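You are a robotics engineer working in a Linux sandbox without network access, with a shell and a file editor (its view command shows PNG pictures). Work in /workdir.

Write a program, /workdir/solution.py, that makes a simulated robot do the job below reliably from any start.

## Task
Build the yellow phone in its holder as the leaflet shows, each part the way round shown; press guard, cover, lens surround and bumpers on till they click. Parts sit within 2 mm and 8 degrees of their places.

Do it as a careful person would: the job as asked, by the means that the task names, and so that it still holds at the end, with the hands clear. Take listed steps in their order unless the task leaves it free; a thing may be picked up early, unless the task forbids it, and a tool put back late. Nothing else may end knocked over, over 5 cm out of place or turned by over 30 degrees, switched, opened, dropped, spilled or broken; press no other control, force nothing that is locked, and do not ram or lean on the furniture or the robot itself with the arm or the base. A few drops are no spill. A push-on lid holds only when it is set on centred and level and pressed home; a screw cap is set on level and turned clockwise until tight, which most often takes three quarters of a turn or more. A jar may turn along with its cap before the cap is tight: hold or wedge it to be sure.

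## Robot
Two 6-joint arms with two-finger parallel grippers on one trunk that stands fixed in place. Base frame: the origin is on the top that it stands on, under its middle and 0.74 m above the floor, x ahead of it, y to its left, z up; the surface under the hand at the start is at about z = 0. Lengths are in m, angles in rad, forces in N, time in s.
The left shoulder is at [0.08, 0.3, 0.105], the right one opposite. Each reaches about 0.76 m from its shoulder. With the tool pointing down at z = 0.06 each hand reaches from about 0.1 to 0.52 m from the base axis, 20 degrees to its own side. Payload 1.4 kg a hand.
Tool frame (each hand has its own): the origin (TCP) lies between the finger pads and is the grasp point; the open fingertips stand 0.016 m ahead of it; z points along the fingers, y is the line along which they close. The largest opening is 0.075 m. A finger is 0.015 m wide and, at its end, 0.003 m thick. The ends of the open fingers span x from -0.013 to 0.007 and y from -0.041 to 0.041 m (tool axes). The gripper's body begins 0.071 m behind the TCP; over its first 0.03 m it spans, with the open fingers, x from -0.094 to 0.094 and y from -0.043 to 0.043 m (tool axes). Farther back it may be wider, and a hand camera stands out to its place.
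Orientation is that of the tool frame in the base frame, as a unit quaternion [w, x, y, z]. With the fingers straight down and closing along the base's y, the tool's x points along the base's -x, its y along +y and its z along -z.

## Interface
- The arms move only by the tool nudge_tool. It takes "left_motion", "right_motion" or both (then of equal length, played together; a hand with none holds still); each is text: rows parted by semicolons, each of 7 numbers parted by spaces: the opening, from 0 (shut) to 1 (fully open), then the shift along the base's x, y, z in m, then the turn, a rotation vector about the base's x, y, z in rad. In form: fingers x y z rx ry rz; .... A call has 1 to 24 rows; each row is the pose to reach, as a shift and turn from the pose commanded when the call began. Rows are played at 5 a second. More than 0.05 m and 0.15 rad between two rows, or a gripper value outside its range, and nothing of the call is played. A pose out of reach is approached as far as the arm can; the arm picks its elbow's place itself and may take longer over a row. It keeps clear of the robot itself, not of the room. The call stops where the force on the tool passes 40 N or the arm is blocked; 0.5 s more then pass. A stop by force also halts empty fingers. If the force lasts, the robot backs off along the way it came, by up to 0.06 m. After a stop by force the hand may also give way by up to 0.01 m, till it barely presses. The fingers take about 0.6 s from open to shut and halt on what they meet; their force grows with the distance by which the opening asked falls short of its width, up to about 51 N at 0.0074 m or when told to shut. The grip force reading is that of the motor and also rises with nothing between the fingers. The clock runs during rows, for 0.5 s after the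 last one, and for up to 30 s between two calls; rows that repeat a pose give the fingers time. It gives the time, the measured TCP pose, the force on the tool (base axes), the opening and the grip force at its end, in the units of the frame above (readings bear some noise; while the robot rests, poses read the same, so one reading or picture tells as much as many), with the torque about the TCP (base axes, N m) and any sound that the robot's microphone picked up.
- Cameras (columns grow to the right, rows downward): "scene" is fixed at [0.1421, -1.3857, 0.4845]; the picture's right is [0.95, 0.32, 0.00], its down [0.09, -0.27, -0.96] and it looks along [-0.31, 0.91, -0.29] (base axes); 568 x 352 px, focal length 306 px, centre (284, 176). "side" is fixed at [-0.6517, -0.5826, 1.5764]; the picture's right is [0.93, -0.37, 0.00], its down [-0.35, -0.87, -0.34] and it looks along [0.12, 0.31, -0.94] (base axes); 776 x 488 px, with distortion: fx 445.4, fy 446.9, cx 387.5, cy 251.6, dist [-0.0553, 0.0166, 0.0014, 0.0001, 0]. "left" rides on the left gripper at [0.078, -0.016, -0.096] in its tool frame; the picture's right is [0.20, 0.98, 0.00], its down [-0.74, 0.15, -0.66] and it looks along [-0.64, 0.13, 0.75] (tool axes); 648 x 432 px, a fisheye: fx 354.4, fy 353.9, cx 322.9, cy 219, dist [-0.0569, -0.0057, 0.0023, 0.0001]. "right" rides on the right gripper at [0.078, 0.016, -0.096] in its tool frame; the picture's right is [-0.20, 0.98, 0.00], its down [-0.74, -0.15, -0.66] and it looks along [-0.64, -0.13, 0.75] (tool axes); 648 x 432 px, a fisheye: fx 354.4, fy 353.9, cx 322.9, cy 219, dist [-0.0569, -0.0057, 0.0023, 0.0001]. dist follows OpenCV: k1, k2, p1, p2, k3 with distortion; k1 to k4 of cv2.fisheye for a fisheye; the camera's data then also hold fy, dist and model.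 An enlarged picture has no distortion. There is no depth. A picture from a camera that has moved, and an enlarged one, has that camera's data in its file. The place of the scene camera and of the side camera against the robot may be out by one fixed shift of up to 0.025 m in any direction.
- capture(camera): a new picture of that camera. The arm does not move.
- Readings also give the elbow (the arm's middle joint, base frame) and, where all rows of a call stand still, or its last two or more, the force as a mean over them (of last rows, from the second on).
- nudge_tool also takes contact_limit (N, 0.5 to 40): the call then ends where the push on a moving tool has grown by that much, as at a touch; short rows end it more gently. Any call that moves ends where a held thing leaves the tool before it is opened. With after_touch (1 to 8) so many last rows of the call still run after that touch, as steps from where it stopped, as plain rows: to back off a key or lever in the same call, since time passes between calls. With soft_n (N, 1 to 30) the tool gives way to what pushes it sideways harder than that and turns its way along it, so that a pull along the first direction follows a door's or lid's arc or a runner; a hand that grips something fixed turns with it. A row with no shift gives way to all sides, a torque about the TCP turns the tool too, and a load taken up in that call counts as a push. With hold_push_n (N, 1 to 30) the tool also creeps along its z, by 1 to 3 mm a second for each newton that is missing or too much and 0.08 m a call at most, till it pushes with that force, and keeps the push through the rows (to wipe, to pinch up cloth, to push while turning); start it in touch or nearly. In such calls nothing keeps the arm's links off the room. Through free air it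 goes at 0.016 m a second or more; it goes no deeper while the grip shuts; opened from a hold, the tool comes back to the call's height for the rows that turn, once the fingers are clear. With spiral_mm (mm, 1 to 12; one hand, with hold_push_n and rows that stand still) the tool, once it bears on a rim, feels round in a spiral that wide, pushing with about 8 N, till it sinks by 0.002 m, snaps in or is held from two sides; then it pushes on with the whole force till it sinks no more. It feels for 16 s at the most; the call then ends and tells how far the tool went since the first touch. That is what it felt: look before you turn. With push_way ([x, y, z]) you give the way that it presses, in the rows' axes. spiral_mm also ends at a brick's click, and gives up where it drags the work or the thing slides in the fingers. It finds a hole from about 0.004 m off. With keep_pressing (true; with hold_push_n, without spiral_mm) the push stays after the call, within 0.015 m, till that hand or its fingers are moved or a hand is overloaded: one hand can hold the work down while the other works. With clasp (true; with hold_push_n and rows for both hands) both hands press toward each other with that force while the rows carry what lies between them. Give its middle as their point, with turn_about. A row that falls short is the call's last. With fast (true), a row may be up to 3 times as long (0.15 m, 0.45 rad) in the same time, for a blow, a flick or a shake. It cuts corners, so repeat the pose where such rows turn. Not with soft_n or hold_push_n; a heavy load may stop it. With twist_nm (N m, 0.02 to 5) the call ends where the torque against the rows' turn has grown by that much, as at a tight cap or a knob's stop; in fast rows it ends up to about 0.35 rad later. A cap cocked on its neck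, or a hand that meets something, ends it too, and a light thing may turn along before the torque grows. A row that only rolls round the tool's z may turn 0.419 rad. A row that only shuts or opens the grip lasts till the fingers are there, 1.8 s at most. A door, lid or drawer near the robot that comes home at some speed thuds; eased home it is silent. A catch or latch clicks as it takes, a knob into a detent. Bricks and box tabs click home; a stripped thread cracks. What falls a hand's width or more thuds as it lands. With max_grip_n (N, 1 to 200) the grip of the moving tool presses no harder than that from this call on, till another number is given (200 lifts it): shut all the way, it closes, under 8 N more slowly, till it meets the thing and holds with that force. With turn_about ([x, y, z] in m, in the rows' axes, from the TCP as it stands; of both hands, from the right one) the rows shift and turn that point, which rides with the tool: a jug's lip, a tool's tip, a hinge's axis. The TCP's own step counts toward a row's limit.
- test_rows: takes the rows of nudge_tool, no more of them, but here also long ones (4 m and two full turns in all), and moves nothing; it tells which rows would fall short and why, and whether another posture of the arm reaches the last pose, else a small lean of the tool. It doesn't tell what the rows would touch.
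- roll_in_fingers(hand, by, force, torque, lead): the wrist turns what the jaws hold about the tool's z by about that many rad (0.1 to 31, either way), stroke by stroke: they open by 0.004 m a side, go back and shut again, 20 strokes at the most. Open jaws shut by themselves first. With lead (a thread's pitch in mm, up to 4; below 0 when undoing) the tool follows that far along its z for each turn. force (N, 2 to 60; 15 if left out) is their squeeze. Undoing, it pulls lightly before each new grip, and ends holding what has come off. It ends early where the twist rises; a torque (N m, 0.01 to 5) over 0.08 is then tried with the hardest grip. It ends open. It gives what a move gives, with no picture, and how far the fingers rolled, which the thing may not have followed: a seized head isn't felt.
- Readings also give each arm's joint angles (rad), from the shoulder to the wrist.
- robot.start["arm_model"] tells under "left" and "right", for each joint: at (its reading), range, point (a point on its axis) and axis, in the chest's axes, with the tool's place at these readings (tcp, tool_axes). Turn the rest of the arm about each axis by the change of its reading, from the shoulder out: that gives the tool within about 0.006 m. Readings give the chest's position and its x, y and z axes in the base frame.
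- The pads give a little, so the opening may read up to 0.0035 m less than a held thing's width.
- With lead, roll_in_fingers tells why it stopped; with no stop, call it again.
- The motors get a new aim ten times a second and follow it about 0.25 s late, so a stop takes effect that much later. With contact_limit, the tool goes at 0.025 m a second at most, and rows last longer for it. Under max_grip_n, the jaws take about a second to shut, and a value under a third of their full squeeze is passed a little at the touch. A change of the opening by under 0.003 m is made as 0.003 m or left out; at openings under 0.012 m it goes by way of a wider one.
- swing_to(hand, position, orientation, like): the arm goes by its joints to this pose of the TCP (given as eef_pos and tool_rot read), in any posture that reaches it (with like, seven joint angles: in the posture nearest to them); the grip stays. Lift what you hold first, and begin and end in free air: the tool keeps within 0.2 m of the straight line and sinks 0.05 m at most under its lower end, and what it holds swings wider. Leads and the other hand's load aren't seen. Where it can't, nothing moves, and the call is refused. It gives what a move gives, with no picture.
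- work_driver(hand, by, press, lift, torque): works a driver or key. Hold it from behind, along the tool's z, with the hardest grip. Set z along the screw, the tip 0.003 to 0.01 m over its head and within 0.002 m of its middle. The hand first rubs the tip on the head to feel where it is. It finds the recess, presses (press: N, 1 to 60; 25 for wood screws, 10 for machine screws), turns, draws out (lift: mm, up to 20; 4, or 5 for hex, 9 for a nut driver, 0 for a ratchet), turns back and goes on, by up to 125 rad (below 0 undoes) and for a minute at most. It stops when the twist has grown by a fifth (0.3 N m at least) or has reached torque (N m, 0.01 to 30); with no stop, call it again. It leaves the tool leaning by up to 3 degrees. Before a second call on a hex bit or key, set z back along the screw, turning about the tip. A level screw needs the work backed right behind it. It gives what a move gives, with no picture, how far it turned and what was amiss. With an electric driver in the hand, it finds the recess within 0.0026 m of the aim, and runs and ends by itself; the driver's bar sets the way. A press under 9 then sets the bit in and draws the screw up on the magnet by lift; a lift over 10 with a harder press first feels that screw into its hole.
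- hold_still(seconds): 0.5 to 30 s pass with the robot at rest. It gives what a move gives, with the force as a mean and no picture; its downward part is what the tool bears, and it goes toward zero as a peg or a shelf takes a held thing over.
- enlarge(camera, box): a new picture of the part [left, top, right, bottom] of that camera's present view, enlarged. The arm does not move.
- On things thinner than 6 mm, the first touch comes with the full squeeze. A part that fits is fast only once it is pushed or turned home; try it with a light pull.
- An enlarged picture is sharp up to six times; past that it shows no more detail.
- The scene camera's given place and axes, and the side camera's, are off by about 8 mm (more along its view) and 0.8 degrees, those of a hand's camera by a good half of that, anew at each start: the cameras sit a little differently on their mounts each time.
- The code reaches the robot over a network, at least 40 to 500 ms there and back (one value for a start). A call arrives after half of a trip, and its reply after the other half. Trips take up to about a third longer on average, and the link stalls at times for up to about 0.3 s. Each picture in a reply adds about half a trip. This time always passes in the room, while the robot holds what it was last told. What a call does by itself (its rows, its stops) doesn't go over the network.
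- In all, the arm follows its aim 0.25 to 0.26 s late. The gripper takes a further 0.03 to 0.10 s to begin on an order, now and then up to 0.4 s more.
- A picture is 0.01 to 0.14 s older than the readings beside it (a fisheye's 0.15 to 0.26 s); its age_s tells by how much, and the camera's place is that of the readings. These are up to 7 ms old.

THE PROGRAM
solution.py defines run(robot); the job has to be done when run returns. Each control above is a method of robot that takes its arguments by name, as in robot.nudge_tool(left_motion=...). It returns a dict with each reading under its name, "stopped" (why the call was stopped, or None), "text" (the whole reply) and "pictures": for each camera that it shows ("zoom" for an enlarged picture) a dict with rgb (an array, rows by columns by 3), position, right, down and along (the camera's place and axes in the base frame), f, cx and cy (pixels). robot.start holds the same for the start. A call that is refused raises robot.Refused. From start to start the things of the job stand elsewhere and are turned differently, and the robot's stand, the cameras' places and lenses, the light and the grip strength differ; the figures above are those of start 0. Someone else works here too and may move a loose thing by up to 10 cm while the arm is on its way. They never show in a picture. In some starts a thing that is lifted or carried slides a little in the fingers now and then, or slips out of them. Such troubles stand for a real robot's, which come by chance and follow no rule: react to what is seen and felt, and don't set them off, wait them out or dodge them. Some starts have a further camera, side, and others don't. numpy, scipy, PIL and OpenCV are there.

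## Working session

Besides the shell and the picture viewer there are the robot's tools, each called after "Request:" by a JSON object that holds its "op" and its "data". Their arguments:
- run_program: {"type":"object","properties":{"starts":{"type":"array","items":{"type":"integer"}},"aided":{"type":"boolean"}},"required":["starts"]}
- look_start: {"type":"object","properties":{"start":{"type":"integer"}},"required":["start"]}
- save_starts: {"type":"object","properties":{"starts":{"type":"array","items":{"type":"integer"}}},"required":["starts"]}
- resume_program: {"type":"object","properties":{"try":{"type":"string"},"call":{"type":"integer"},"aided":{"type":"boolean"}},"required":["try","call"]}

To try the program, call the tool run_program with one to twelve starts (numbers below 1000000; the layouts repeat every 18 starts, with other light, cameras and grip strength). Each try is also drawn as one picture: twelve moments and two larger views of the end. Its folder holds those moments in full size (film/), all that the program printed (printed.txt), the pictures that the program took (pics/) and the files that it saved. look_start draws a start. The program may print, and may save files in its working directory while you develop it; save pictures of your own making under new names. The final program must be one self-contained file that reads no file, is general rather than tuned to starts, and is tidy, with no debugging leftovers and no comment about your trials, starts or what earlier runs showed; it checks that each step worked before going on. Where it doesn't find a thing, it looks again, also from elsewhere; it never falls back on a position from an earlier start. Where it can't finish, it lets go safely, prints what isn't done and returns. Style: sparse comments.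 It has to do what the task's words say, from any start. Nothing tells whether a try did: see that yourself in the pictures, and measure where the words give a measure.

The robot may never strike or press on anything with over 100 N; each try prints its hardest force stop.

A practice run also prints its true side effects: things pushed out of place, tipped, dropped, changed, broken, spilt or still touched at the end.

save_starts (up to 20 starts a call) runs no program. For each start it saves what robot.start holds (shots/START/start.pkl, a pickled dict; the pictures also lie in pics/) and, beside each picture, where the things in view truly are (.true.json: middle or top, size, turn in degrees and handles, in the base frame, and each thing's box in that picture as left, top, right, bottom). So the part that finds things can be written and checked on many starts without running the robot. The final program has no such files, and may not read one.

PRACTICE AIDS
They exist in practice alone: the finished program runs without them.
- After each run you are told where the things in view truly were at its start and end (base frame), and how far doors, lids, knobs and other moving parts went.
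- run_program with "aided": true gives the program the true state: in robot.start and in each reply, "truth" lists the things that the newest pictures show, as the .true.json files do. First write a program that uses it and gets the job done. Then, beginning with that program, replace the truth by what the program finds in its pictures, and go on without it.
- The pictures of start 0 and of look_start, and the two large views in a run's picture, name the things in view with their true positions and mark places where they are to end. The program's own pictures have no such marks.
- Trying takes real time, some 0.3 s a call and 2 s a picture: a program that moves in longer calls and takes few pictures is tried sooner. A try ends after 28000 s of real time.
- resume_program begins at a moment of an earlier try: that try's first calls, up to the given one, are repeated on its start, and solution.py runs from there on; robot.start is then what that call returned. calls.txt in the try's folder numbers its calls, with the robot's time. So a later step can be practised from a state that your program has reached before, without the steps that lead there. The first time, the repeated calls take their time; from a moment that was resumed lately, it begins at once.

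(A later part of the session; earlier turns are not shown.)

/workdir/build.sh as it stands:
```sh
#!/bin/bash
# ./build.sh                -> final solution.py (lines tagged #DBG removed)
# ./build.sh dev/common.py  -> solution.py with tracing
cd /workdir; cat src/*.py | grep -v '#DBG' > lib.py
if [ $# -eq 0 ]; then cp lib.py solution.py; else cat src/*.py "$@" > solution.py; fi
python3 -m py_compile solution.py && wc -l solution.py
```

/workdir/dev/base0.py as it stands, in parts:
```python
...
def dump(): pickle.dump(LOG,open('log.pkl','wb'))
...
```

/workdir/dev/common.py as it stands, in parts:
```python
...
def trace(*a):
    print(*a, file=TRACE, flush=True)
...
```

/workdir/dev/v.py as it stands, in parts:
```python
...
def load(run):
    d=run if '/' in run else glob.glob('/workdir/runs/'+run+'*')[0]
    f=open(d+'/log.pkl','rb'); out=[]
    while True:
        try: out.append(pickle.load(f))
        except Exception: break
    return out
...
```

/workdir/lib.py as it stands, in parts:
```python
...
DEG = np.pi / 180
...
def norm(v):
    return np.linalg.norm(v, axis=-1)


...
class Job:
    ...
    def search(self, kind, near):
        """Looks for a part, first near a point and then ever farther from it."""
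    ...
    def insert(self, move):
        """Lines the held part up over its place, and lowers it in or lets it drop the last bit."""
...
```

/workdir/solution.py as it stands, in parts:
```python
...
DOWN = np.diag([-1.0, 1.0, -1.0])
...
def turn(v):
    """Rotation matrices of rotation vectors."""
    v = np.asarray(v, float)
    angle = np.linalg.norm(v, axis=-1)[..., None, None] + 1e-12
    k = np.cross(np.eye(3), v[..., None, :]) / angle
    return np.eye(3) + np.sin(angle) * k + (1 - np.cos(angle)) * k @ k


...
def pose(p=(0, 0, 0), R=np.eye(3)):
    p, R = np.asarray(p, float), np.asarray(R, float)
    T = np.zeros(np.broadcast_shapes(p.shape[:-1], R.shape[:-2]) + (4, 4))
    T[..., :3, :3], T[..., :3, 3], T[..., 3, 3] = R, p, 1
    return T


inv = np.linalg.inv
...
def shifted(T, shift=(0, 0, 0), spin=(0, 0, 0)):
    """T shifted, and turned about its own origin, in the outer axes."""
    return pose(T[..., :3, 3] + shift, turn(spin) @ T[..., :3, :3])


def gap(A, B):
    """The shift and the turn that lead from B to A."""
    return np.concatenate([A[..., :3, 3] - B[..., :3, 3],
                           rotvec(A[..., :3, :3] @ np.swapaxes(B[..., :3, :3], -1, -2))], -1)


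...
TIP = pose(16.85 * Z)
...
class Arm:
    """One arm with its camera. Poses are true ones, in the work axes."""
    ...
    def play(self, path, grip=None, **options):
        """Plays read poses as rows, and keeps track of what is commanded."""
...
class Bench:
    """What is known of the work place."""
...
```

```bash
cd /workdir; grep -n -B9 -A4 BROKEN runs/023_start15/trace.txt | cut -c1-330 | grep -v '\[pic'; awk '/===== lens/{f=1} /===== bumper/{f=0} f' runs/023_start15/trace.txt | awk '/left lens/{g=1} g' | grep -v -E 'rig|\[pic' | cut -c1-150 | head -70
```

```text
1833-.2463 r 4  [ -51.2 -277.7    4.2] off [-1.1 -0.  -2.4] [ 0.1  0.3 -0. ] F [-0.5 -0.1  0.8] op 20.7  
1834-.2465 r 5  [ -51.1 -278.4    1.3] off [-1.2  0.7 -5.6] [0.1 0.4 0.2] F [ 0.2 -0.2  3.9] op 20.7  
1835-  ground -0.4595597578145816
1836-.2468 r 16  [ -51.8 -278.5    2.6] off [-0.6  0.8 -0.8] [0.1 0.2 0.2] F [0.7 0.3 0.4] op 20.7  
1837-.2472 r 16  [ -52.3 -277.9    2. ] off [-0.1  0.1 -0.1] [ 0.1  0.  -0.1] F [0.6 0.3 0.3] op 20.7  
1838-  rig 1.00 60 [ 0.25 -0.25  0.36] [ 0.01 -0.01 -0.05] sd [0.27 0.09 0.54]
1839-  track bumper [ -48.8 -280.6    2.9] t0 y-8 w265 sh0.67 su0.83 [ 0.03  0.02 -0.  ] [-0.   -0.    0.09]
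1841-  miss [0.42 0.15 0.53]
1842:.2474 r 2 {'max_grip_n': 5} [ -52.3 -278.4    3.8] off [ 0.2  0.5 -1.6] [-0.1  0.  -0.1] F [1.7 0.9 0.6] op 6.0 BROKEN ['stopped in row 1 (right hand): the force on the tool passed its limit at 40 N (the readings are from after the stop); the commanded pose is now the measured one']
1843-.2475 r 2  [ -52.9 -279.     3.4] off [0.6 0.6 0.5] [ 0.1 -0.3  0. ] F [0.  0.1 0. ] op 7.4  
1844-  held 7.4 10.45
1845-.2476 r 2  [ -54.3 -279.5    8.1] off [1.3 0.5 3.4] [ 0.1 -0.5 -0.1] F [ 0.5 -0.4 -0.2] op 7.6  
1846-.2477 r 3  [ -55.6 -279.6   38.9] off [1.6 0.3 3.2] [ 0.2 -0.7  0. ] F [-0.7 -0.2 -1. ] op 7.6  
  left lens surround [ 0.3 57.4 27.6] t0 y180 w761 sh-0.05 su0.98 [0.31 0.44 1.19] [-0.01  0.44 -0.2 ]
.1908 r 7  [ 3.3 58.5 38.8] off [-0.6  1.6  3.3] [ 0.3 -0.3 -0.1] F [1.7 2.7 0.3] op 20.7  
.1909 r 2  [ 3.4 58.4 37.8] off [-0.6  1.7  2.3] [ 0.1 -0.2 -0.2] F [0.5 0.7 0. ] op 20.7  
.1913 r 16  [ 3.1 59.8 33.9] off [-0.2  0.2  1.2] [ 0.2 -0.2 -0.1] F [ 0.9 -0.6  0.3] op 20.7  
.1917 r 16  [ 3.  60.8 35.9] off [-0.1 -0.7 -0.8] [ 0.1 -0.1 -0. ] F [-2.5 -2.4 -0.6] op 20.7  
.1921 r 16  [ 2.6 59.8 35.3] off [ 0.2  0.3 -0.2] [-0.1 -0.   0.1] F [-0.3  0.5 -0.7] op 20.7  
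.1922 r 6  [ 4.4 62.7 30.9] off [-1.5 -2.5 -5. ] [-0.9  0.4  0.1] F [0.9 0.9 0. ] op 20.7  
.1924 r 4  [ 4.7 63.6 28.8] off [ -1.7  -3.4 -11.1] [-1.2  0.7  0.2] F [-1.4 -2.7  3.4] op 20.7  
.1925 r 4  [ 4.7 63.6 28.5] off [ -1.7  -3.3 -17.8] [-1.7  1.2  0.3] F [-0.6 -2.3  3.7] op 20.7  
.1927 r 4  [ 5.2 63.4 27.7] off [ -2.2  -3.  -24.1] [-1.9  1.2  0.2] F [-1.7 -0.8  6.6] op 20.7  
.1928 r 4  [ 5.1 63.6 27.3] off [ -2.   -3.1 -30.7] [-2.   1.3  0.1] F [-1.4 -2.   7.9] op 20.7  
.1929 r 4  [ 5.2 63.6 26.8] off [ -2.   -3.1 -37.3] [-2.   1.7  0.2] F [-1.5 -1.  10.3] op 20.7  
.1931 r 4  [ 5.2 63.8 26.1] off [ -2.   -3.2 -43.6] [-2.3  2.2  0.2] F [-2.9 -2.3 13.5] op 20.7  
.1932 r 4  [ 6.8 66.2 26. ] off [ -3.5  -5.5 -50.8] [-3.2  3.   0.2] F [-4.8 -3.8 13.2] op 20.7  
.1933 r 4  [ 6.7 66.7 25.2] off [ -3.4  -5.9 -57.1] [-3.7  3.3  0.2] F [-5.7 -5.9 14.2] op 20.7  
.1935 r 4  [ 7.  66.6 24.5] off [ -3.6  -5.8 -63.5] [-3.6  3.4  0.1] F [-5.9 -7.3 17.1] op 20.7  
.1936 r 4  [ 6.8 66.8 24.1] off [ -3.4  -6.  -70. ] [-3.7  3.3  0.1] F [-7.1 -7.1 17.3] op 20.7  
.1938 r 4  [ 6.8 67.2 23.4] off [ -3.4  -6.3 -76.3] [-3.8  3.3  0.1] F [-7.9 -8.4 21. ] op 20.7  
.1939 r 4  [ 6.7 67.5 23. ] off [ -3.2  -6.5 -83. ] [-4.2  3.6  0. ] F [-8.4 -9.3 23.6] op 20.7  
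.1940 r 4  [ 6.8 67.8 22.8] off [ -3.3  -6.7 -89.9] [-4.3  4.   0.1] F [-9.3 -9.3 24.4] op 20.7  
.1943 r 13  [ 4.9 63.2 30.4] off [-2.  -3.1 -3.6] [-0.9  0.8  0.1] F [1.6 3.1 0.8] op 20.7  
  pressed 0 0 False
.1945 r 4  [ 3.6 62.2 42.6] off [1.3 0.9 4. ] [ 0.6 -0.5 -0.1] F [-1.1 -1.1 -2.1] op 20.7  
.1946 r 2  [ 4.  62.4 43.7] off [0.9 0.8 2.8] [ 0.1 -0.2  0.1] F [ 0.4  0.7 -0.2] op 74.5  
  left lens surround [ 0.2 57.  27.7] t0 y-179 w723 sh0.03 su0.94 [0.19 0.05 1.24] [-0.11  0.21  1.39]
.1948 r 2  [ 2.7 60.3 42.8] off [ 0.4 -0.1 -2.7] [-0.3  0.1  0.2] F [-0.8 -3.  -0.7] op 20.9  
.1952 r 16  [ 3.9 60.  37.3] off [-0.9  0.1 -0.2] [-0.4  0.1  0.2] F [2.6 3.  0.7] op 20.9  
.1955 r 16  [ 3.3 59.7 36.4] off [-0.3  0.5  0.8] [ 0.1 -0.   0.1] F [-0.8 -1.1 -0.1] op 20.9  
.1959 r 16  [ 1.8 59.4 34.7] off [1.2 0.7 2.6] [ 0.4 -0.2  0. ] F [0.5 0.1 0.5] op 20.9  
.1963 r 16  [ 3.3 60.2 37.3] off [-0.3  0.  -0.2] [-0.1  0.1 -0.2] F [-0.4  0.4  2. ] op 20.9  
.1964 r 5  [ 4.8 61.6 32.9] off [-1.8 -1.4 -5. ] [-0.6  0.4 -0.1] F [0.8 1.4 2.1] op 20.9  
.1969 r 22  [ 4.8 63.4 32.4] off [-2.  -3.2 -4.7] [-1.1  0.5 -0.1] F [-0.4  0.8 -0.7] op 20.9  
.1970 r 2  [ 5.4 63.6 31.2] off [-2.5 -3.4 -5.5] [-1.3  0.6 -0.1] F [-0.8 -0.6 -0.2] op 20.9  
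.1972 r 4  [ 5.1 64.7 29.8] off [ -2.2  -4.4 -12.1] [-1.4  0.7 -0.2] F [-1.   0.8  2.9] op 20.9  
.1973 r 4  [ 5.1 64.8 29. ] off [ -2.2  -4.4 -18.5] [-2.1  1.  -0.1] F [-2.  -1.5  2.5] op 20.9  
.1974 r 4  [ 5.2 64.8 28.5] off [ -2.2  -4.3 -25.1] [-2.5  1.3 -0. ] F [-1.4 -0.8  4.9] op 20.9  
.1976 r 4  [ 5.3 65.  28. ] off [ -2.2  -4.4 -31.8] [-2.9  1.6 -0. ] F [-2.2 -2.3  6.4] op 20.9  
.1977 r 4  [ 5.6 64.8 27.3] off [ -2.5  -4.2 -38. ] [-2.8  1.7  0.1] F [-2.6 -2.3 10.3] op 20.9  
.1979 r 4  [ 5.8 65.1 26.9] off [ -2.6  -4.5 -44.6] [-2.8  2.3  0.2] F [-3.8 -2.4 12.7] op 20.9  
.1980 r 4  [ 5.5 65.1 26.3] off [ -2.2  -4.5 -51.1] [-2.8  2.7  0. ] F [-5.5 -5.  14.8] op 20.9  
.1981 r 4  [ 5.6 65.3 25.8] off [ -2.2  -4.5 -57.6] [-2.8  3.1 -0.3] F [-5.1 -5.  16.7] op 20.9  
.1983 r 4  [ 5.7 65.4 25.4] off [ -2.3  -4.5 -64.3] [-3.1  3.3 -0.1] F [-5.6 -5.5 17.4] op 20.9  
.1984 r 4  [ 5.6 66.1 24.6] off [ -2.1  -5.2 -70.5] [-3.3  3.4  0. ] F [-6.2 -7.2 19.5] op 20.9  
.1985 r 4  [ 5.5 66.3 24.2] off [ -2.   -5.4 -77.2] [-3.5  3.5  0.2] F [-6.7 -6.9 21.1] op 20.9  
.1987 r 4  [ 5.4 66.5 23.5] off [ -1.9  -5.4 -83.6] [-3.7  3.7 -0.1] F [-7.9 -9.9 23.3] op 20.9  
.1988 r 4  [ 5.5 66.8 23.1] off [ -1.9  -5.7 -90.2] [-3.7  3.7 -0. ] F [-8.5 -9.8 25.6] op 20.9  
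.1991 r 13  [ 5.9 63.9 30.4] off [-3.  -3.7 -3.7] [-1.2  0.9  0.1] F [-0.4  1.3  0.2] op 20.9  
  pressed 4 0 False
.1993 r 5  [ 6.4 63.9 43.8] off [-0.6 -0.   2.6] [ 0.1 -0.1 -0.1] F [-0.3 -0.6 -0.3] op 20.9  
.1994 r 2  [ 6.5 64.2 44.6] off [-0.7 -0.3  1.8] [-0.  -0.1 -0.1] F [-0.7 -0.3 -1. ] op 75.0  
  left lens surround [ 0.3 56.9 27.7] t0 y-179 w669 sh0.04 su0.90 [ 0.32 -0.04  1.24] [-0.21  0.21  0.75]
.1996 r 2  [ 3.5 60.8 41.5] off [-0.3 -0.7 -1.5] [-0.4 -0.1 -0.2] F [-0.4 -0.7 -0.2] op 20.7  
.2000 r 16  [ 3.3 60.9 38. ] off [-0.2 -0.8 -1. ] [-0.4 -0.1 -0. ] F [0.3 0.4 0. ] op 20.7  
.2004 r 16  [ 3.2 59.3 36. ] off [-0.   0.7  1.1] [-0.   0.1 -0. ] F [-0.6  0.1  0.2] op 20.7  
.2008 r 16  [ 3.5 59.6 37.2] off [-0.4  0.4 -0.1] [0.  0.  0.1] F [ 0.5 -0.8  0.1] op 20.7  
.2009 r 5  [ 3.9 61.1 33. ] off [-0.7 -0.9 -5. ] [-0.4  0.3  0. ] F [0.2 0.6 0. ] op 20.7  
.2014 r 22  [ 4.7 63.2 31.1] off [-1.8 -3.  -3.3] [-0.9  0.4 -0. ] F [-0.5 -0.1  1. ] op 20.7  
.2015 r 2  [ 4.7 63.6 30.2] off [-1.9 -3.4 -4.4] [-0.8  0.4 -0. ] F [0.2 1.3 1.5] op 20.7  
.2016 r 4  [ 5.1 64.2 29.2] off [ -2.1  -4.  -11.6] [-1.2  0.7 -0. ] F [1.6 1.9 4.4] op 20.7  
.2018 r 4  [ 4.8 65.  28.7] off [ -1.8  -4.6 -18.2] [-1.6  0.9 -0.1] F [-2.7 -3.4  1.7] op 20.7  
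.2019 r 4  [ 5.1 65.3 28.4] off [ -2.1  -4.8 -25. ] [-2.2  1.3 -0.2] F [-0.4 -1.1  6.2] op 20.7  
.2020 r 4  [ 5.2 65.5 27.7] off [ -2.1  -5.  -31.4] [-2.7  1.8 -0.1] F [-2.5 -2.   6.6] op 20.7  
.2022 r 4  [ 5.5 65.6 26.8] off [ -2.3  -5.  -37.5] [-2.4  1.8 -0. ] F [-3.3 -3.9  8.5] op 20.7  
.2023 r 4  [ 5.6 65.8 26.3] off [ -2.4  -5.2 -44. ] [-2.4  1.9  0.1] F [-2.1 -2.7 12. ] op 20.7  
.2024 r 4  [ 5.4 65.9 26. ] off [ -2.2  -5.2 -50.8] [-3.   2.4  0.2] F [-3.2 -3.6 14.8] op 20.7  
.2026 r 4  [ 5.6 66.3 25.3] off [ -2.2  -5.5 -57.2] [-3.2  2.8 -0.2] F [-6.  -6.4 14. ] op 20.7  
.2027 r 4  [ 5.5 66.6 24.9] off [ -2.1  -5.8 -63.9] [-3.3  2.9 -0.2] F [-6.1 -8.  16.6] op 20.7  
.2029 r 4  [ 5.5 66.7 24.4] off [ -2.1  -5.8 -70.4] [-3.4  3.1 -0.2] F [-5.4 -6.5 19.7] op 20.7  
.2030 r 4  [ 5.6 67.  23.9] off [ -2.1  -6.  -77. ] [-3.5  3.5 -0.1] F [-7.6 -6.5 21.9] op 20.7  
.2031 r 4  [ 5.5 67.3 23.4] off [ -1.9  -6.3 -83.5] [-3.5  3.7 -0. ] F [-8.9 -8.3 23.7] op 20.7  
```

View /workdir/runs/023_start9/film.png

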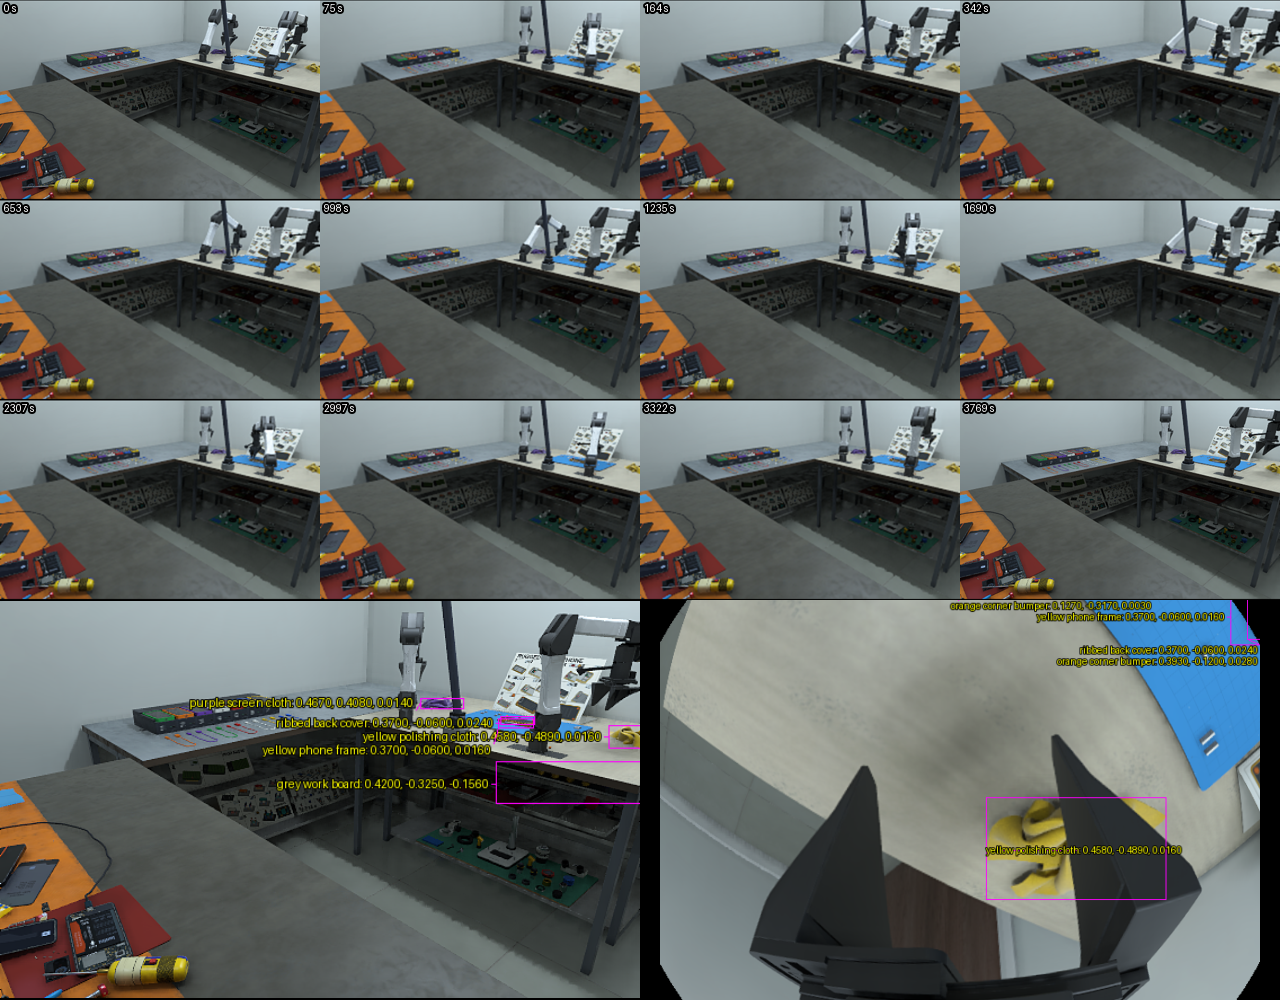

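```bash
cd /workdir; grep -n -i -l "test_rows" dev/*.py runs/*/solution.py | head; grep -h -A3 -E 'BROKEN' runs/023_start6/trace.txt runs/023_start9/trace.txt | grep BROKEN | cut -c1-520; python3 - <<'E'
import pickle,numpy as np
np.set_printoptions(precision=3,suppress=True)
s=pickle.load(open('/workdir/shots/9/start.pkl','rb'))
for k,v in s['arm_model']['right'].items(): print(k,np.array(v).tolist())
E
```

```text
dev/e11.py
dev/e7.py
runs/012_start1/solution.py
runs/017_start16/solution.py
.2838 r 16  [-223.4 -228.8   12.4] off [ 0.2 -3.4  2. ] [0.  0.4 0.1] F [2.7 1.6 1.3] op 16.8 BROKEN ["right hand out of reach, approached as far as the arm can: row 3 (row 3: the arm would meet the robot's body; short by 0.003 m and 0.0 rad)"]
.2839 r 4  [-223.4 -228.8   12.4] off [-0.6 -2.8 -9.1] [ 0.   0.3 -0. ] F [2.8 2.6 1.8] op 16.8 BROKEN ["right hand out of reach, approached as far as the arm can: row 2 (row 2: the arm would meet the robot's body; short by 0.005 m and 0.0 rad)"]
.2393 l 3  [-160.9  -96.8   41.7] off [  2.    0.7 -18.1] [ 0.5 -0.3  0.2] F [ 0.  -4.9  3.3] op 16.5 BROKEN ["left hand out of reach, approached as far as the arm can: row 2 (row 2: the arm would meet the robot's body; short by 0.011 m and 0.0 rad)"]
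at [0.00628, 0.46077, 0.0, 1.2788, 1.431, 1.56678, 0.00436]
range [[-2.58309, 3.01942], [-1.53589, 2.05949], [0.0, 0.0], [0.03491, 3.05433], [-1.53589, 1.53589], [0.03491, 3.10669], [-2.05949, 2.05949]]
point [[0.06, -0.3, -0.0409], [0.08, -0.2998, 0.0], [0.08, -0.2998, 0.0], [0.1974, -0.2991, 0.2365], [0.449, -0.2975, 0.2545], [0.4863, -0.2973, 0.1794], [0.4458, -0.2974, 0.1452]]
axis [[0.0, 0.0, 1.0], [-0.0064, 1.0, 0.0], [0.0, 0.0, 0.0], [-0.0064, 1.0, 0.0], [-0.0064, 1.0, 0.0], [-0.9996, -0.0064, 0.0291], [-0.0291, 0.0038, -0.9996]]
slides [False, False, False, False, False, False, False]
tcp [0.398, -0.297, 0.0156]
tool_axes [[-0.9996, -0.002, 0.0291], [-0.0019, 1.0, 0.0038], [-0.0291, 0.0038, -0.9996]]
```

```bash
cd /workdir; cat dev/e11.py | head -50; head -c 1500 runs/017_start16/printed.txt; ls runs/017_start16
```

```text
def run(robot):
    b = Bench(); L, R = [Arm(robot, s, b.fixed) for s in ('left', 'right')]
    out = []
    def test(a, T):
        s = gap(T @ inv(TIP), a.aim @ inv(TIP)) / [1000, 1000, 1000, 1, 1, 1]
        up = s + (0, 0, .05, 0, 0, 0)
        r = robot.test_rows(**{a.side + '_motion': ';'.join('0.3 ' + ' '.join('%.5f' % v for v in k) for k in (up, s))})
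        out.append((a.side, T, r['text']))
        return r['text']
    def go(a, T):
        n = 12; st = gap(T, a.aim); a.play([shifted(a.aim, *(st * k / n).reshape(2, 3)) for k in range(1, n + 1)])
    def at(a, p, lean, roll, side=0):
        w = np.array(p) - a.chain.points[0]
        return pose(p, turn(Z * np.arctan2(w[1], w[0])) @ turn(-Y * lean) @ turn(X * side) @ turn(Z * roll) @ DOWN)
    go(L, pose((240, 420, 150), turn(Z * .6) @ DOWN))
    first = True
    for roll in (0, 1.57, -1.57, 1.9):
        go(R, at(R, (250, -200, 80), 0, roll * .5)); go(R, at(R, (250, -200, 80), 0, roll))
        for r in (70, 85, 100, 115):
            for lean in (0.3, 0, -0.3, -0.6):
                t = test(R, at(R, (60 + r * .8, -300 + r * .6, 2), lean, roll))
                if first: print(t); first = False
        go(R, at(R, (250, -200, 80), 0, roll * .5)); go(R, at(R, (250, -200, 80), 0, 0))
    for parkpose in ((240, -420, 150, -.6), (80, -520, 150, -1.45)):
        go(R, pose((240, -420, 150), turn(Z * -.6) @ DOWN)); go(R, pose(parkpose[:3], turn(Z * parkpose[3]) @ DOWN))
        go(L, pose((300, 150, 120), turn(Z * -.5) @ DOWN))
        for roll in (0, 1.57, -1.57):
            go(L, at(L, (250, -100, 80), .2, roll * .5)); go(L, at(L, (250, -100, 80), .2, roll))
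            for p in ((138, -241, 2), (149, -238, 2), (170, -200, 2), (100, -190, 2)):
                for lean in (.35, .6):
                    test(L, at(L, p, lean, roll))
            go(L, at(L, (250, -100, 80), .2, roll * .5)); go(L, at(L, (250, -100, 80), .2, 0))
        go(L, pose((300, 150, 120), turn(Z * -.5) @ DOWN))
    pickle.dump(out, open('out.pkl', 'wb'))
right hand would fall short: row 1, 2 (row 1: the arm would meet the robot's body; short by 0.084 m and 0.192 rad; no clear posture reaches the last pose from here)
calls.txt
film
film.png
out.pkl
pics
printed.txt
solution.py
trace.txt
```

```bash
cd /workdir; cat > dev/e20.py <<'E'
def run(robot):
    b = Bench(); L, R = [Arm(robot, s, b.fixed) for s in ('left', 'right')]
    out = []
    def test(a, Ts):
        s = gap(np.array(Ts) @ inv(TIP), a.aim @ inv(TIP)) / [1000, 1000, 1000, 1, 1, 1]
        try:
            return robot.test_rows(**{a.side + '_motion': ';'.join('0.2 ' + ' '.join('%.5f' % v for v in k) for k in s)})['text']
        except robot.Refused as e:
            return 'REFUSED ' + str(e)
    def go(a, T):
        n = 14; st = gap(T, a.aim); a.play([shifted(a.aim, *(st * k / n).reshape(2, 3)) for k in range(1, n + 1)])
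    def at(a, p, lean, roll, side=0):
        w = np.array(p) - a.chain.points[0]
        return pose(p, turn(Z * np.arctan2(w[1], w[0])) @ turn(-Y * lean) @ turn(X * side) @ turn(Z * roll) @ DOWN)
    go(L, pose((240, 420, 150), turn(Z * .6) @ DOWN))
    d = np.array([np.cos(-.25), np.sin(-.25), 0]); o = np.array([60, -300, 2.])
    radii = np.arange(155, 39, -5)
    for roll in (0, .5, 1, 1.57, 2, -.5, -1, -1.57, -2):
        go(R, at(R, o + 200 * d + 60 * Z, 0, roll * .5)); go(R, at(R, o + 200 * d + 60 * Z, 0, roll))
        for lean in (0.2, 0, -0.2, -0.4, -0.6, -0.8, -1.0):
            for side in (0, .4, -.4, .75, -.75):
                Ts = [at(R, o + r * d, lean, roll, side) for r in radii]
                out.append(('own', roll, lean, side, radii, Ts, test(R, Ts)))
        go(R, at(R, o + 200 * d + 60 * Z, 0, roll * .5))
    go(R, pose((240, -420, 150), turn(Z * -.6) @ DOWN)); go(R, pose((80, -520, 150), turn(Z * -1.45) @ DOWN))
    go(L, pose((300, 150, 120), turn(Z * -.5) @ DOWN))
    for roll in (0, 1.57, -1.57):
        go(L, at(L, (250, -100, 100), .4, roll * .5)); go(L, at(L, (250, -100, 100), .4, roll))
        for x in (110, 127, 145, 165, 190):
            for lean in (.6, .75, .9, 1.05, 1.2):
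                ys = np.arange(-150, -340, -8)
                Ts = [at(L, (x, y, 3), lean, roll) for y in ys]
                out.append(('other', roll, lean, x, ys, Ts, test(L, Ts)))
        go(L, at(L, (250, -100, 100), .4, roll * .5))
    pickle.dump(out, open('out.pkl', 'wb'))
E
cp solution.py /tmp/solution_023.py; ./build.sh dev/common.py dev/e20.py
```

```text
2120 solution.py
```

Request:
{"op": "run_program", "data": {"starts": [9]}}

```text
start 9: the program ran to its end; ended at 172 s after 430 calls; force stops 0; side effects: none; picture: runs/024_start9/film.png
truly, at the start (base frame, m): large camera module middle [0.391, 0.186, 0.013], turned -47.0 degrees; blue camera module middle [0.38, 0.234, 0.004], turned -143.0 degrees; red earpiece middle [0.282, 0.119, 0.012], turned -119.0 degrees; black loudspeaker middle [0.356, -0.163, 0.013], turned 37.0 degrees; green port board middle [0.365, -0.23, 0.018], turned -90.0 degrees; green logic board middle [0.45, 0.075, 0.018], turned -90.0 degrees; orange-banded battery middle [0.489, -0.201, 0.013], turned -131.0 degrees; white board guard middle [0.45, 0.145, 0.018], turned -90.0 degrees; ribbed back cover middle [0.48, -0.06, 0.019], turned -90.0 degrees; silver lens surround middle [0.465, -0.275, 0.018], turned -90.0 degrees; orange corner bumper middle [0.27, -0.349, 0.003], turned 11.0 degrees; orange corner bumper middle [0.263, -0.304, 0.012], turned -22.0 degrees; purple screen cloth middle [0.467, 0.408, 0.014], its own corners [[0.36, 0.452, 0.009], [0.376, 0.429, 0.001], [0.546, 0.384, 0.001], [0.541, 0.49, 0.001]], 36% lying open; yellow polishing cloth middle [0.458, -0.489, 0.016], its own corners [[0.453, -0.492, 0.001], [0.412, -0.581, 0.002], [0.473, -0.597, 0.009],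 [0.538, -0.372, 0.003]], 36% lying open; yellow phone frame middle [0.37, -0.06, 0.016], turned -90.0 degrees; blue work board middle [0.38, -0.06, 0.009], turned -90.0 degrees
truly, at the end (base frame, m): large camera module middle [0.391, 0.186, 0.013], turned -47.0 degrees; blue camera module middle [0.38, 0.234, 0.004], turned -143.0 degrees; red earpiece middle [0.282, 0.119, 0.012], turned -119.0 degrees; black loudspeaker middle [0.356, -0.163, 0.013], turned 37.0 degrees; green port board middle [0.365, -0.23, 0.018], turned -90.0 degrees; green logic board middle [0.45, 0.075, 0.018], turned -90.0 degrees; orange-banded battery middle [0.489, -0.201, 0.013], turned -131.0 degrees; white board guard middle [0.45, 0.145, 0.018], turned -90.0 degrees; ribbed back cover middle [0.48, -0.06, 0.019], turned -90.0 degrees; silver lens surround middle [0.465, -0.275, 0.018], turned -90.0 degrees; orange corner bumper middle [0.27, -0.349, 0.003], turned 11.0 degrees; yellow phone frame middle [0.37, -0.06, 0.016], turned -90.0 degrees; blue work board middle [0.38, -0.06, 0.009], turned -90.0 degrees; grey work board middle [0.42, -0.325, -0.156], turned -90.0 degrees; yellow polishing cloth middle [0.458, -0.489, 0.016], its own corners [[0.453, -0.492, 0.001], [0.412, -0.581, 0.002], [0.473, -0.597, 0.009], [0.538, -0.372, 0.003]], 36% lying open; phone building leaflet middle [0.665, -0.036, 0.133], turned -93.0 degrees
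```

```bash
cd /workdir; cat > /tmp/a.py <<'E'
import pickle,re,collections
out=pickle.load(open('/workdir/runs/024_start9/out.pkl','rb'))
print(out[0][-1]); print(out[3][-1]); print(out[-1][-1])
def res(o):
    t=o[-1]
    if 'REFUSED' in t: return 'ref'
    m=re.search(r'short: row ([\d, ]+)',t)
    if not m: return '%d+'%o[4][-1]
    k=int(m[1].split(',')[0]); why='b' if 'body' in t else 'j' if 'joint' in t else 'o' if 'other' in t else '?'
    return '--'+why if k==1 else '%d%s'%(o[4][k-2],why)
tab=collections.OrderedDict()
for o in out: tab.setdefault((o[0],o[1],o[3] if o[0]=='other' else ''),[]).append(res(o))
for k,v in tab.items():
    print(k,' | '.join(' '.join('%4s'%x for x in v[i:i+5]) for i in range(0,len(v),5)))
E
python3 /tmp/a.py
```

```text
right hand would fall short: row 1, 2, 3, 4, 5, 6, 7, 8, 9, 10, 11, 12, 13, 14, 15, 16, 17, 18, 19, 20, 21, 22, 23, 24 (row 1: the arm would meet the robot's body; short by 0.031 m and 0.087 rad; no clear posture reaches the last pose from here)
right hand would fall short: row 8, 9, 10, 11, 12, 13, 14, 15, 16, 17, 18, 19, 20, 21, 22, 23, 24 (row 8: the arm would meet the robot's body; short by 0.007 m and 0.0 rad; no clear posture reaches the last pose from here)
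left hand would fall short: row 14, 15, 16, 17, 18, 19, 20, 21, 22, 23, 24 (row 14: the arm would meet the robot's body; short by 0.01 m and 0.0 rad; no clear posture reaches the last pose from here; it does with the tool turned by [-0.384, 0.052, -0.349] rad about the base axes)
('own', 0, '')  --b  --b 140b 125b 130b |  --b  --b 125b 115b  65b | 135b 135b  95b 105b  45b | 110b 110b  70b  95b  40+ |  85b  85b  50b  75b  40+ |  65b  65b  40+  55b  40+ |  45b  45b  40+  40+  40+
('own', 0.5, '')  --b 110b  --b 155b  --b |  --b 110b  --b 100b 130b | 135b  85b 140b  80b 115b | 105b  60b 110b  60b 100b |  80b  45b  85b  45b  80b |  60b  40+  60b  40+  60b |  40+  --j  40+  --j  40+
('own', 1, '') 125b 130b  --b 120b  --b | 115b 120b 140b 110b 145b | 100b 105b 110b 100b 120b |  85b  90b  85b  80b  90b |  65b  70b  65b  65b  65b |  60b  60b  60b  60b  60b |  --j  --j  65b  --j  60b
('own', 1.57, '') 130b 145b 115b  --j 130b | 125b 130b 115b  --j 100b | 110b 115b 105b  --j  80b |  95b  95b  90b 110j  75b |  75b  75b  75b  75b  75b |  70b  70b  70b  75b  70b |  --j  --j  --j  --j  70b
('own', 2, '') 150b  --j 130b  --j 115b | 145b  --j 120b  --j 110b | 125b  --j 110b  --j 110b | 110b  --j  95b  --j 105b |  90b  --j  80b  --j  85b |  75b  --j  70b  --j  65b |  --j  --j  --j  --j  --j
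('own', -0.5, '') 140b  --b 115b  --b 110b | 110b 140b  95b 145b  95b |  75b 110b  75b 120b  75b |  65b  85b  55b  95b  60b |  60b  70b  50b  80b  50b |  55b  65b  45b  75b  45b |  50b  60b  --j  70b  --j
('own', -1, '') 125b 125b 135b 135b 120b | 115b 115b 120b 115b 110b |  95b 100b 105b 110b  95b |  80b  85b  85b 100b  80b |  70b  75b  70b  90b  70b |  65b  70b  65b  80b  65b |  --j  65b  --j  75b  --j
('own', -1.57, '') 140b 135b 145b 135b  --j | 130b 125b 130b 125b  --j | 115b 110b 115b 115b  --j |  95b 100b  95b 105b 115j |  80b  90b  75b 105b  75b |  70b  80b  70b  95b  70b |  --j  --j  --j  90b  --j
('own', -2, '')  --b  --b  --j 145b  --j | 140b 155b  --j 145b  --j | 125b 135b  --j 145b  --j | 110b  95b  --j 135b  --j |  90b  80b  --j 115b  --j |  75b  70b  --j  90b  --j |  --j  --j  --j  --j  --j
('other', 0, 110) -166b -174b -182b -190b -190b
('other', 0, 127) -174b -182b -190b -190b -198b
('other', 0, 145) -190b -190b -198b -206b -214b
('other', 0, 165) -230b -238b -238b -238b -246b
('other', 0, 190) -310? -318o -318o -318o -326o
('other', 1.57, 110) -206b -206b -206b -206b -214b
('other', 1.57, 127) -286o -294o -302o -310o -286b
('other', 1.57, 145) -302o -318o -334+ -334+ -270b
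('other', 1.57, 165) -302o -310o -326o -334+ -262b
('other', 1.57, 190) -310o -318o -334+ -334+ -262b
('other', -1.57, 110) -166b -174b -182b  --b  --b
('other', -1.57, 127) -174b -190b -190b -150b  --b
('other', -1.57, 145) -238b -230b -238b -230b -150b
('other', -1.57, 165) -230b -222b -230b -238b -238b
('other', -1.57, 190) -230b -230b -230b -238b -246b
```

```bash
cd /workdir; cat > dev/f1.py <<'E'
import pickle,re,sys; sys.path.insert(0,'/workdir')
from lib import *
np.set_printoptions(precision=1,suppress=True,linewidth=200)
out=pickle.load(open('/workdir/runs/024_start9/out.pkl','rb'))
B=[];FREE=[];BAD=[]
for o in out:
    if o[0]!='own' or 'REFUSED' in o[-1]: continue
    m=re.search(r'short: row ([\d, ]+)',o[-1])
    if not m: FREE.append(o[5][-1]); continue
    k=int(m[1].split(',')[0])
    if 'body' not in o[-1].split('(')[1].split(';')[0]: continue
    if k==1: BAD.append(o[5][0])
    else: B.append((o[5][k-1]+o[5][k-2])/2)
B,FREE,BAD=map(np.array,(B,FREE,BAD)); print(len(B),len(FREE),len(BAD))
O=np.array([60,-300.])
def room(x,T,each=False):
    S=x.reshape(-1,4)
    P=S[:,:3]@np.swapaxes(T[:,:3,:3],1,2)+T[:,None,:3,3]
    r=norm(P[...,:2]-O)-S[:,3]
    return r if each else r.min(1)
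def res(x,x0): return np.r_[room(x,B),np.minimum(room(x,FREE),0),np.maximum(room(x,BAD),0),(x-x0)*0.02]
rng=np.random.default_rng(0)
for K in (3,4,5,6):
    best=None
    for t in range(60):
        x0=np.array([(0,0,-10,50),(90,16,-110,70),(-90,0,-100,70),(0,0,-62,90),(-44,0,-180,90),(-44,40,-100,70)],float)[:K].ravel()+rng.normal(0,20,4*K)
        f=least_squares(res,x0,args=(x0,),loss='soft_l1',f_scale=3)
        if best is None or f.cost<best.cost: best=f
    r=room(best.x,B); print(K,'sd %.1f'%r.std(),np.percentile(r,[0,2,10,50,90,98,100]),np.bincount(room(best.x,B,True).argmin(1))); print(best.x.reshape(-1,4))
E
python3 dev/f1.py
```

```text
228 12 15
3 sd 7.7 [-21.5 -15.6  -7.9   0.4   8.3  17.   36.6] [139  49  40]
[[ -43.3   -8.9  -76.   128.8]
 [  94.1   19.6 -107.4   69.7]
 [  32.9  110.3    5.6   32.4]]
4 sd 7.0 [-22.2 -12.9  -7.7   0.1   8.1  16.3  34.9] [ 55  52   9 112]
[[  -7.7  -37.7  -27.3   70.7]
 [  94.1   21.5 -109.3   70.8]
 [ -77.9 -123.9  -13.8   24.2]
 [ -34.3   -0.4  -86.2  128.6]]
5 sd 6.4 [-13.8 -10.2  -5.5   0.1   8.   16.3  35.7] [47 56 28 63 34]
[[  -2.1  -37.9  -13.3   57.9]
 [  94.7   20.9 -110.6   71.1]
 [-190.5   -1.8  -76.3  184.8]
 [  -9.6   30.7  -66.    90.2]
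 [  -5.9  -58.   -73.1   71.7]]
6 sd 6.3 [-13.8 -10.3  -5.6   0.    8.   16.2  35.7] [39 56 28 41  1 63]
[[  -0.8  -36.8  -11.    55.7]
 [  94.5   20.9 -110.5   71.1]
 [-188.    -2.2  -75.5  183. ]
 [  -5.2  -58.2  -68.8   70.8]
 [ -74.    17.8 -185.3   85.5]
 [  -9.6   30.8  -65.8   90. ]]
```

```bash
cd /workdir; cat > dev/e21.py <<'E'
def run(robot):
    b = Bench(); L, R = [Arm(robot, s, b.fixed) for s in ('left', 'right')]
    out = []
    def test(a, Ts, op):
        s = gap(np.array(Ts) @ inv(TIP), a.aim @ inv(TIP)) / [1000, 1000, 1000, 1, 1, 1]
        return robot.test_rows(**{a.side + '_motion': ';'.join('%.2f ' % op + ' '.join('%.5f' % v for v in k) for k in s)})['text']
    def go(a, T):
        n = 14; st = gap(T, a.aim); a.play([shifted(a.aim, *(st * k / n).reshape(2, 3)) for k in range(1, n + 1)])
    for a in (L, R): go(a, pose((240, 420 * a.out, 150), turn(Z * .6 * a.out) @ DOWN))
    radii = np.arange(125, 35, -4)
    for a, bearing, op in ((R, -.25, .22), (R, .6, .22), (L, .25, .22), (R, -.25, .1)):
        d = np.array([np.cos(bearing), np.sin(bearing), 0]); o = np.array([60, 300 * a.out, 1.5])
        for roll in np.arange(-75, 76, 15):
            for tilt in (16, 24, 30, 34, 38):
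                Rm = turn(Z * (bearing + roll * DEG)) @ turn(Y * tilt * DEG) @ DOWN
                Ts = [pose(o + 170 * d + 40 * Z, Rm)] + [pose(o + r * d, Rm) for r in radii]
                out.append((a.side, bearing, op, roll, tilt, np.r_[170, radii], test(a, Ts, op)))
    pickle.dump(out, open('out.pkl', 'wb'))
E
./build.sh dev/common.py dev/e21.py; cat > /tmp/a.py <<'E'
import pickle,re,collections,glob
out=pickle.load(open(sorted(glob.glob('/workdir/runs/*/out.pkl'))[-1],'rb'))
def res(o):
    t=o[-1]
    m=re.search(r'short: row ([\d, ]+)',t)
    if not m: print(t); return '%d+'%o[5][-1]
    k=int(m[1].split(',')[0]); why='b' if 'body' in t else 'j' if 'joint' in t else 'o' if 'other' in t else '?'
    return '--'+why if k==1 else '%d%s'%(o[5][k-2],why)
tab=collections.OrderedDict()
for o in out: tab.setdefault(o[3],[]).append(res(o))
for k,v in tab.items():
    print('%4d'%k,' | '.join(' '.join('%4s'%x for x in v[i:i+5]) for i in range(0,len(v),5)))
E
```

```text
2103 solution.py
```

Request:
{"op": "run_program", "data": {"starts": [9]}}

```text
start 9: the program ran to its end; ended at 27 s after 222 calls; force stops 0; side effects: none; picture: runs/025_start9/film.png
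truly, at the start (base frame, m): large camera module middle [0.391, 0.186, 0.013], turned -47.0 degrees; blue camera module middle [0.38, 0.234, 0.004], turned -143.0 degrees; red earpiece middle [0.282, 0.119, 0.012], turned -119.0 degrees; black loudspeaker middle [0.356, -0.163, 0.013], turned 37.0 degrees; green port board middle [0.365, -0.23, 0.018], turned -90.0 degrees; green logic board middle [0.45, 0.075, 0.018], turned -90.0 degrees; orange-banded battery middle [0.489, -0.201, 0.013], turned -131.0 degrees; white board guard middle [0.45, 0.145, 0.018], turned -90.0 degrees; ribbed back cover middle [0.48, -0.06, 0.019], turned -90.0 degrees; silver lens surround middle [0.465, -0.275, 0.018], turned -90.0 degrees; orange corner bumper middle [0.27, -0.349, 0.003], turned 11.0 degrees; orange corner bumper middle [0.263, -0.304, 0.012], turned -22.0 degrees; purple screen cloth middle [0.467, 0.408, 0.014], its own corners [[0.36, 0.452, 0.009], [0.376, 0.429, 0.001], [0.546, 0.384, 0.001], [0.541, 0.49, 0.001]], 36% lying open; yellow polishing cloth middle [0.458, -0.489, 0.016], its own corners [[0.453, -0.492, 0.001], [0.412, -0.581, 0.002], [0.473, -0.597, 0.009], [0.538, -0.372, 0.003]], 36% lying open; yellow phone frame middle [0.37, -0.06, 0.016], turned -90.0 degrees; blue work board middle [0.38, -0.06, 0.009], turned -90.0 degrees
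truly, at the end (base frame, m): large camera module middle [0.391, 0.186, 0.013], turned -47.0 degrees; blue camera module middle [0.38, 0.234, 0.004], turned -143.0 degrees; red earpiece middle [0.282, 0.119, 0.012], turned -119.0 degrees; black loudspeaker middle [0.356, -0.163, 0.013], turned 37.0 degrees; green port board middle [0.365, -0.23, 0.018], turned -90.0 degrees; green logic board middle [0.45, 0.075, 0.018], turned -90.0 degrees; orange-banded battery middle [0.489, -0.201, 0.013], turned -131.0 degrees; white board guard middle [0.45, 0.145, 0.018], turned -90.0 degrees; ribbed back cover middle [0.48, -0.06, 0.019], turned -90.0 degrees; silver lens surround middle [0.465, -0.275, 0.018], turned -90.0 degrees; orange corner bumper middle [0.127, -0.317, 0.003], turned -70.0 degrees; orange corner bumper middle [0.27, -0.349, 0.003], turned 11.0 degrees; orange corner bumper middle [0.263, -0.304, 0.012], turned -22.0 degrees; purple screen cloth middle [0.467, 0.408, 0.014], its own corners [[0.36, 0.452, 0.009], [0.376, 0.429, 0.001], [0.546, 0.384, 0.001], [0.541, 0.49, 0.001]], 36% lying open; yellow polishing cloth middle [0.458, -0.489, 0.016], its own corners [[0.453, -0.492, 0.001], [0.412, -0.581, 0.002], [0.473, -0.597, 0.009], [0.538, -0.372, 0.003]], 36% lying open; grey work board middle [0.42, -0.325, -0.156], turned -90.0 degrees
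```

```bash
cd /workdir; python3 /tmp/a.py | uniq; python3 - <<'E'
import pickle
out=pickle.load(open('/workdir/runs/024_start9/out.pkl','rb'))
print([o[-1] for o in out if 'short' not in o[-1]][:1])
E
```

```text
 -75 109b 105b 105b 105b 109b | 109b  97b  85b  77b  73b | 113b  97b  93b  97b  97b | 109b 105b 105b 105b 109b
 -60  93b  93b  93b  97b  93b |  89b  69b  65b  61b  57b | 101b 105b 101b 101b  97b |  93b  93b  93b  97b  93b
 -45  89b  85b  81b  81b  77b |  65b  61b  57b  53b  53b | 121b 113b 105b 101b  93b |  89b  85b  81b  81b  77b
 -30  81b  73b  69b  69b  65b |  81b  73b  69b  65b  61b | 170b 113b 101b  93b  85b |  81b  73b  69b  69b  65b
 -15 105b  89b  81b  77b  69b | 105b  89b  81b  77b  69b | 170b 113b 101b  93b  85b | 105b  89b  81b  77b  69b
   0 170b 109b  93b  85b  77b | 170b 109b  93b  85b  77b | 125b 109b  93b  85b  77b | 170b 109b  93b  85b  77b
  15 170b 113b 101b  93b  85b | 170b 113b 101b  93b  85b | 105b  89b  85b  77b  69b | 170b 113b 101b  93b  85b
  30 170b 117b 101b  93b  85b | 170b 113b 101b  93b  93b |  81b  73b  69b  69b  65b | 170b 117b 101b  93b  85b
  45 121b 113b 105b 101b  93b | 125b 117b 109b 105b 105b |  89b  85b  85b  81b  77b | 121b 113b 105b 101b  93b
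  60 101b 105b 105b 101b  97b | 125b 125b 121b 121b 117b |  93b  93b  93b  93b  93b | 101b 105b 105b 101b  97b
  75 109b  97b  93b  97b  97b | 170b 170b 170b 170b 170b | 109b 105b 105b 105b 109b | 109b  97b  93b  97b  97b
['every row is in reach']
```

```bash
cd /workdir; cat > dev/s2.py <<'E'
import sys,glob,re
def nums(s): return [float(x) for x in re.findall(r'-?\d+\.?\d*(?:e-?\d+)?',s)]
for pre in sys.argv[1:]:
  for d in sorted(glob.glob('/workdir/runs/'+pre+'*')):
    L=open(d+'/trace.txt').read().split('\n'); o=[]
    for i,l in enumerate(L):
        if "'max_grip_n': 5}" in l:
            prev=[x for x in L[i-8:i] if x.startswith('.')][-1]; tr=[x for x in L[i-8:i] if 'track b' in x and 'pic' not in x][-1]
            z0=nums(prev[prev.index('['):])[2]; n=nums(l[l.index('} [')+1:]); pz=nums(tr)[2]; n2=nums(L[i+1][L[i+1].index('['):])
            o.append('%s%.1f dz%+.1f F%.0f op%.1f/%.1f%s'%('T' if pz<6 else 'M',z0-pz+3,n[2]-z0,n[11],n[12],n2[12],' STOP' if 'BROKEN' in l else ''))
    print(d[-8:],' | '.join(o))
E
python3 dev/s2.py 021 022 023 | grep '|'
```

```text
_start12 M1.2 dz+0.1 F-0 op5.6/7.8 | T6.3 dz+1.4 F1 op0.0/0.0 | T5.4 dz+0.0 F-1 op5.8/8.0 | M0.3 dz+0.8 F2 op5.9/8.2 | M4.2 dz+0.3 F0 op5.5/7.7 | M1.5 dz+0.7 F0 op5.5/7.7 | T3.1 dz+0.0 F-0 op5.6/7.9 | M1.2 dz-0.9 F0 op5.6/7.8 | T1.2 dz-0.1 F-0 op5.4/7.6
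2_start5 M2.3 dz+0.3 F0 op5.6/7.8 | M0.9 dz+0.5 F0 op5.7/7.9 | T2.2 dz-0.6 F0 op5.6/7.3 | T0.7 dz+0.0 F0 op5.6/7.6
_start10 M1.4 dz-0.4 F2 op5.8/7.9 | M1.1 dz+0.3 F-0 op5.6/7.7 | M4.3 dz-0.1 F-0 op7.4/7.6
_start11 T2.9 dz+1.0 F-0 op7.4/7.4 | M0.4 dz+0.3 F1 op7.8/7.8 | M1.2 dz+0.3 F0 op5.6/7.8 | T1.2 dz+0.2 F-0 op5.6/7.8
_start14 M1.1 dz+0.2 F-1 op7.7/7.7 | M1.1 dz+0.1 F-1 op5.7/7.9 | T0.9 dz+5.0 F2 op0.0/0.0 STOP | T0.9 dz+0.3 F0 op5.9/8.1 | T1.1 dz+0.1 F0 op5.5/7.7
_start15 M1.4 dz+0.0 F0 op7.6/7.6 | M1.9 dz+0.6 F1 op7.6/7.8 | T2.1 dz+1.8 F1 op6.0/7.4 STOP | T1.0 dz-0.1 F-0 op8.7/8.7
_start16 M1.7 dz+0.0 F0 op8.7/8.7 | M1.4 dz-0.6 F0 op5.6/7.6
3_start3 M2.2 dz+0.2 F-0 op7.1/7.9 | T1.3 dz-0.4 F-0 op5.6/7.7 | T1.2 dz+0.0 F-1 op7.4/7.9 | T1.0 dz-0.1 F0 op5.5/7.7
3_start6 M2.0 dz+0.6 F-1 op7.8/7.8 | T1.3 dz-0.4 F0 op5.9/7.8 | M1.2 dz-0.1 F-0 op7.4/7.4 | T3.5 dz+0.6 F-0 op7.4/7.4
3_start9 T4.6 dz+0.1 F-0 op6.2/6.2 | M4.6 dz-0.1 F0 op7.5/7.5 | M1.1 dz+0.4 F-1 op5.4/7.7 | M0.9 dz+0.1 F0 op5.6/7.8 | T1.1 dz+0.7 F-0 op6.2/6.2 | M2.1 dz-0.1 F-0 op0.0/0.0 | M2.2 dz+1.4 F1 op0.0/0.0 | M1.9 dz+0.6 F-0 op0.0/0.0
```

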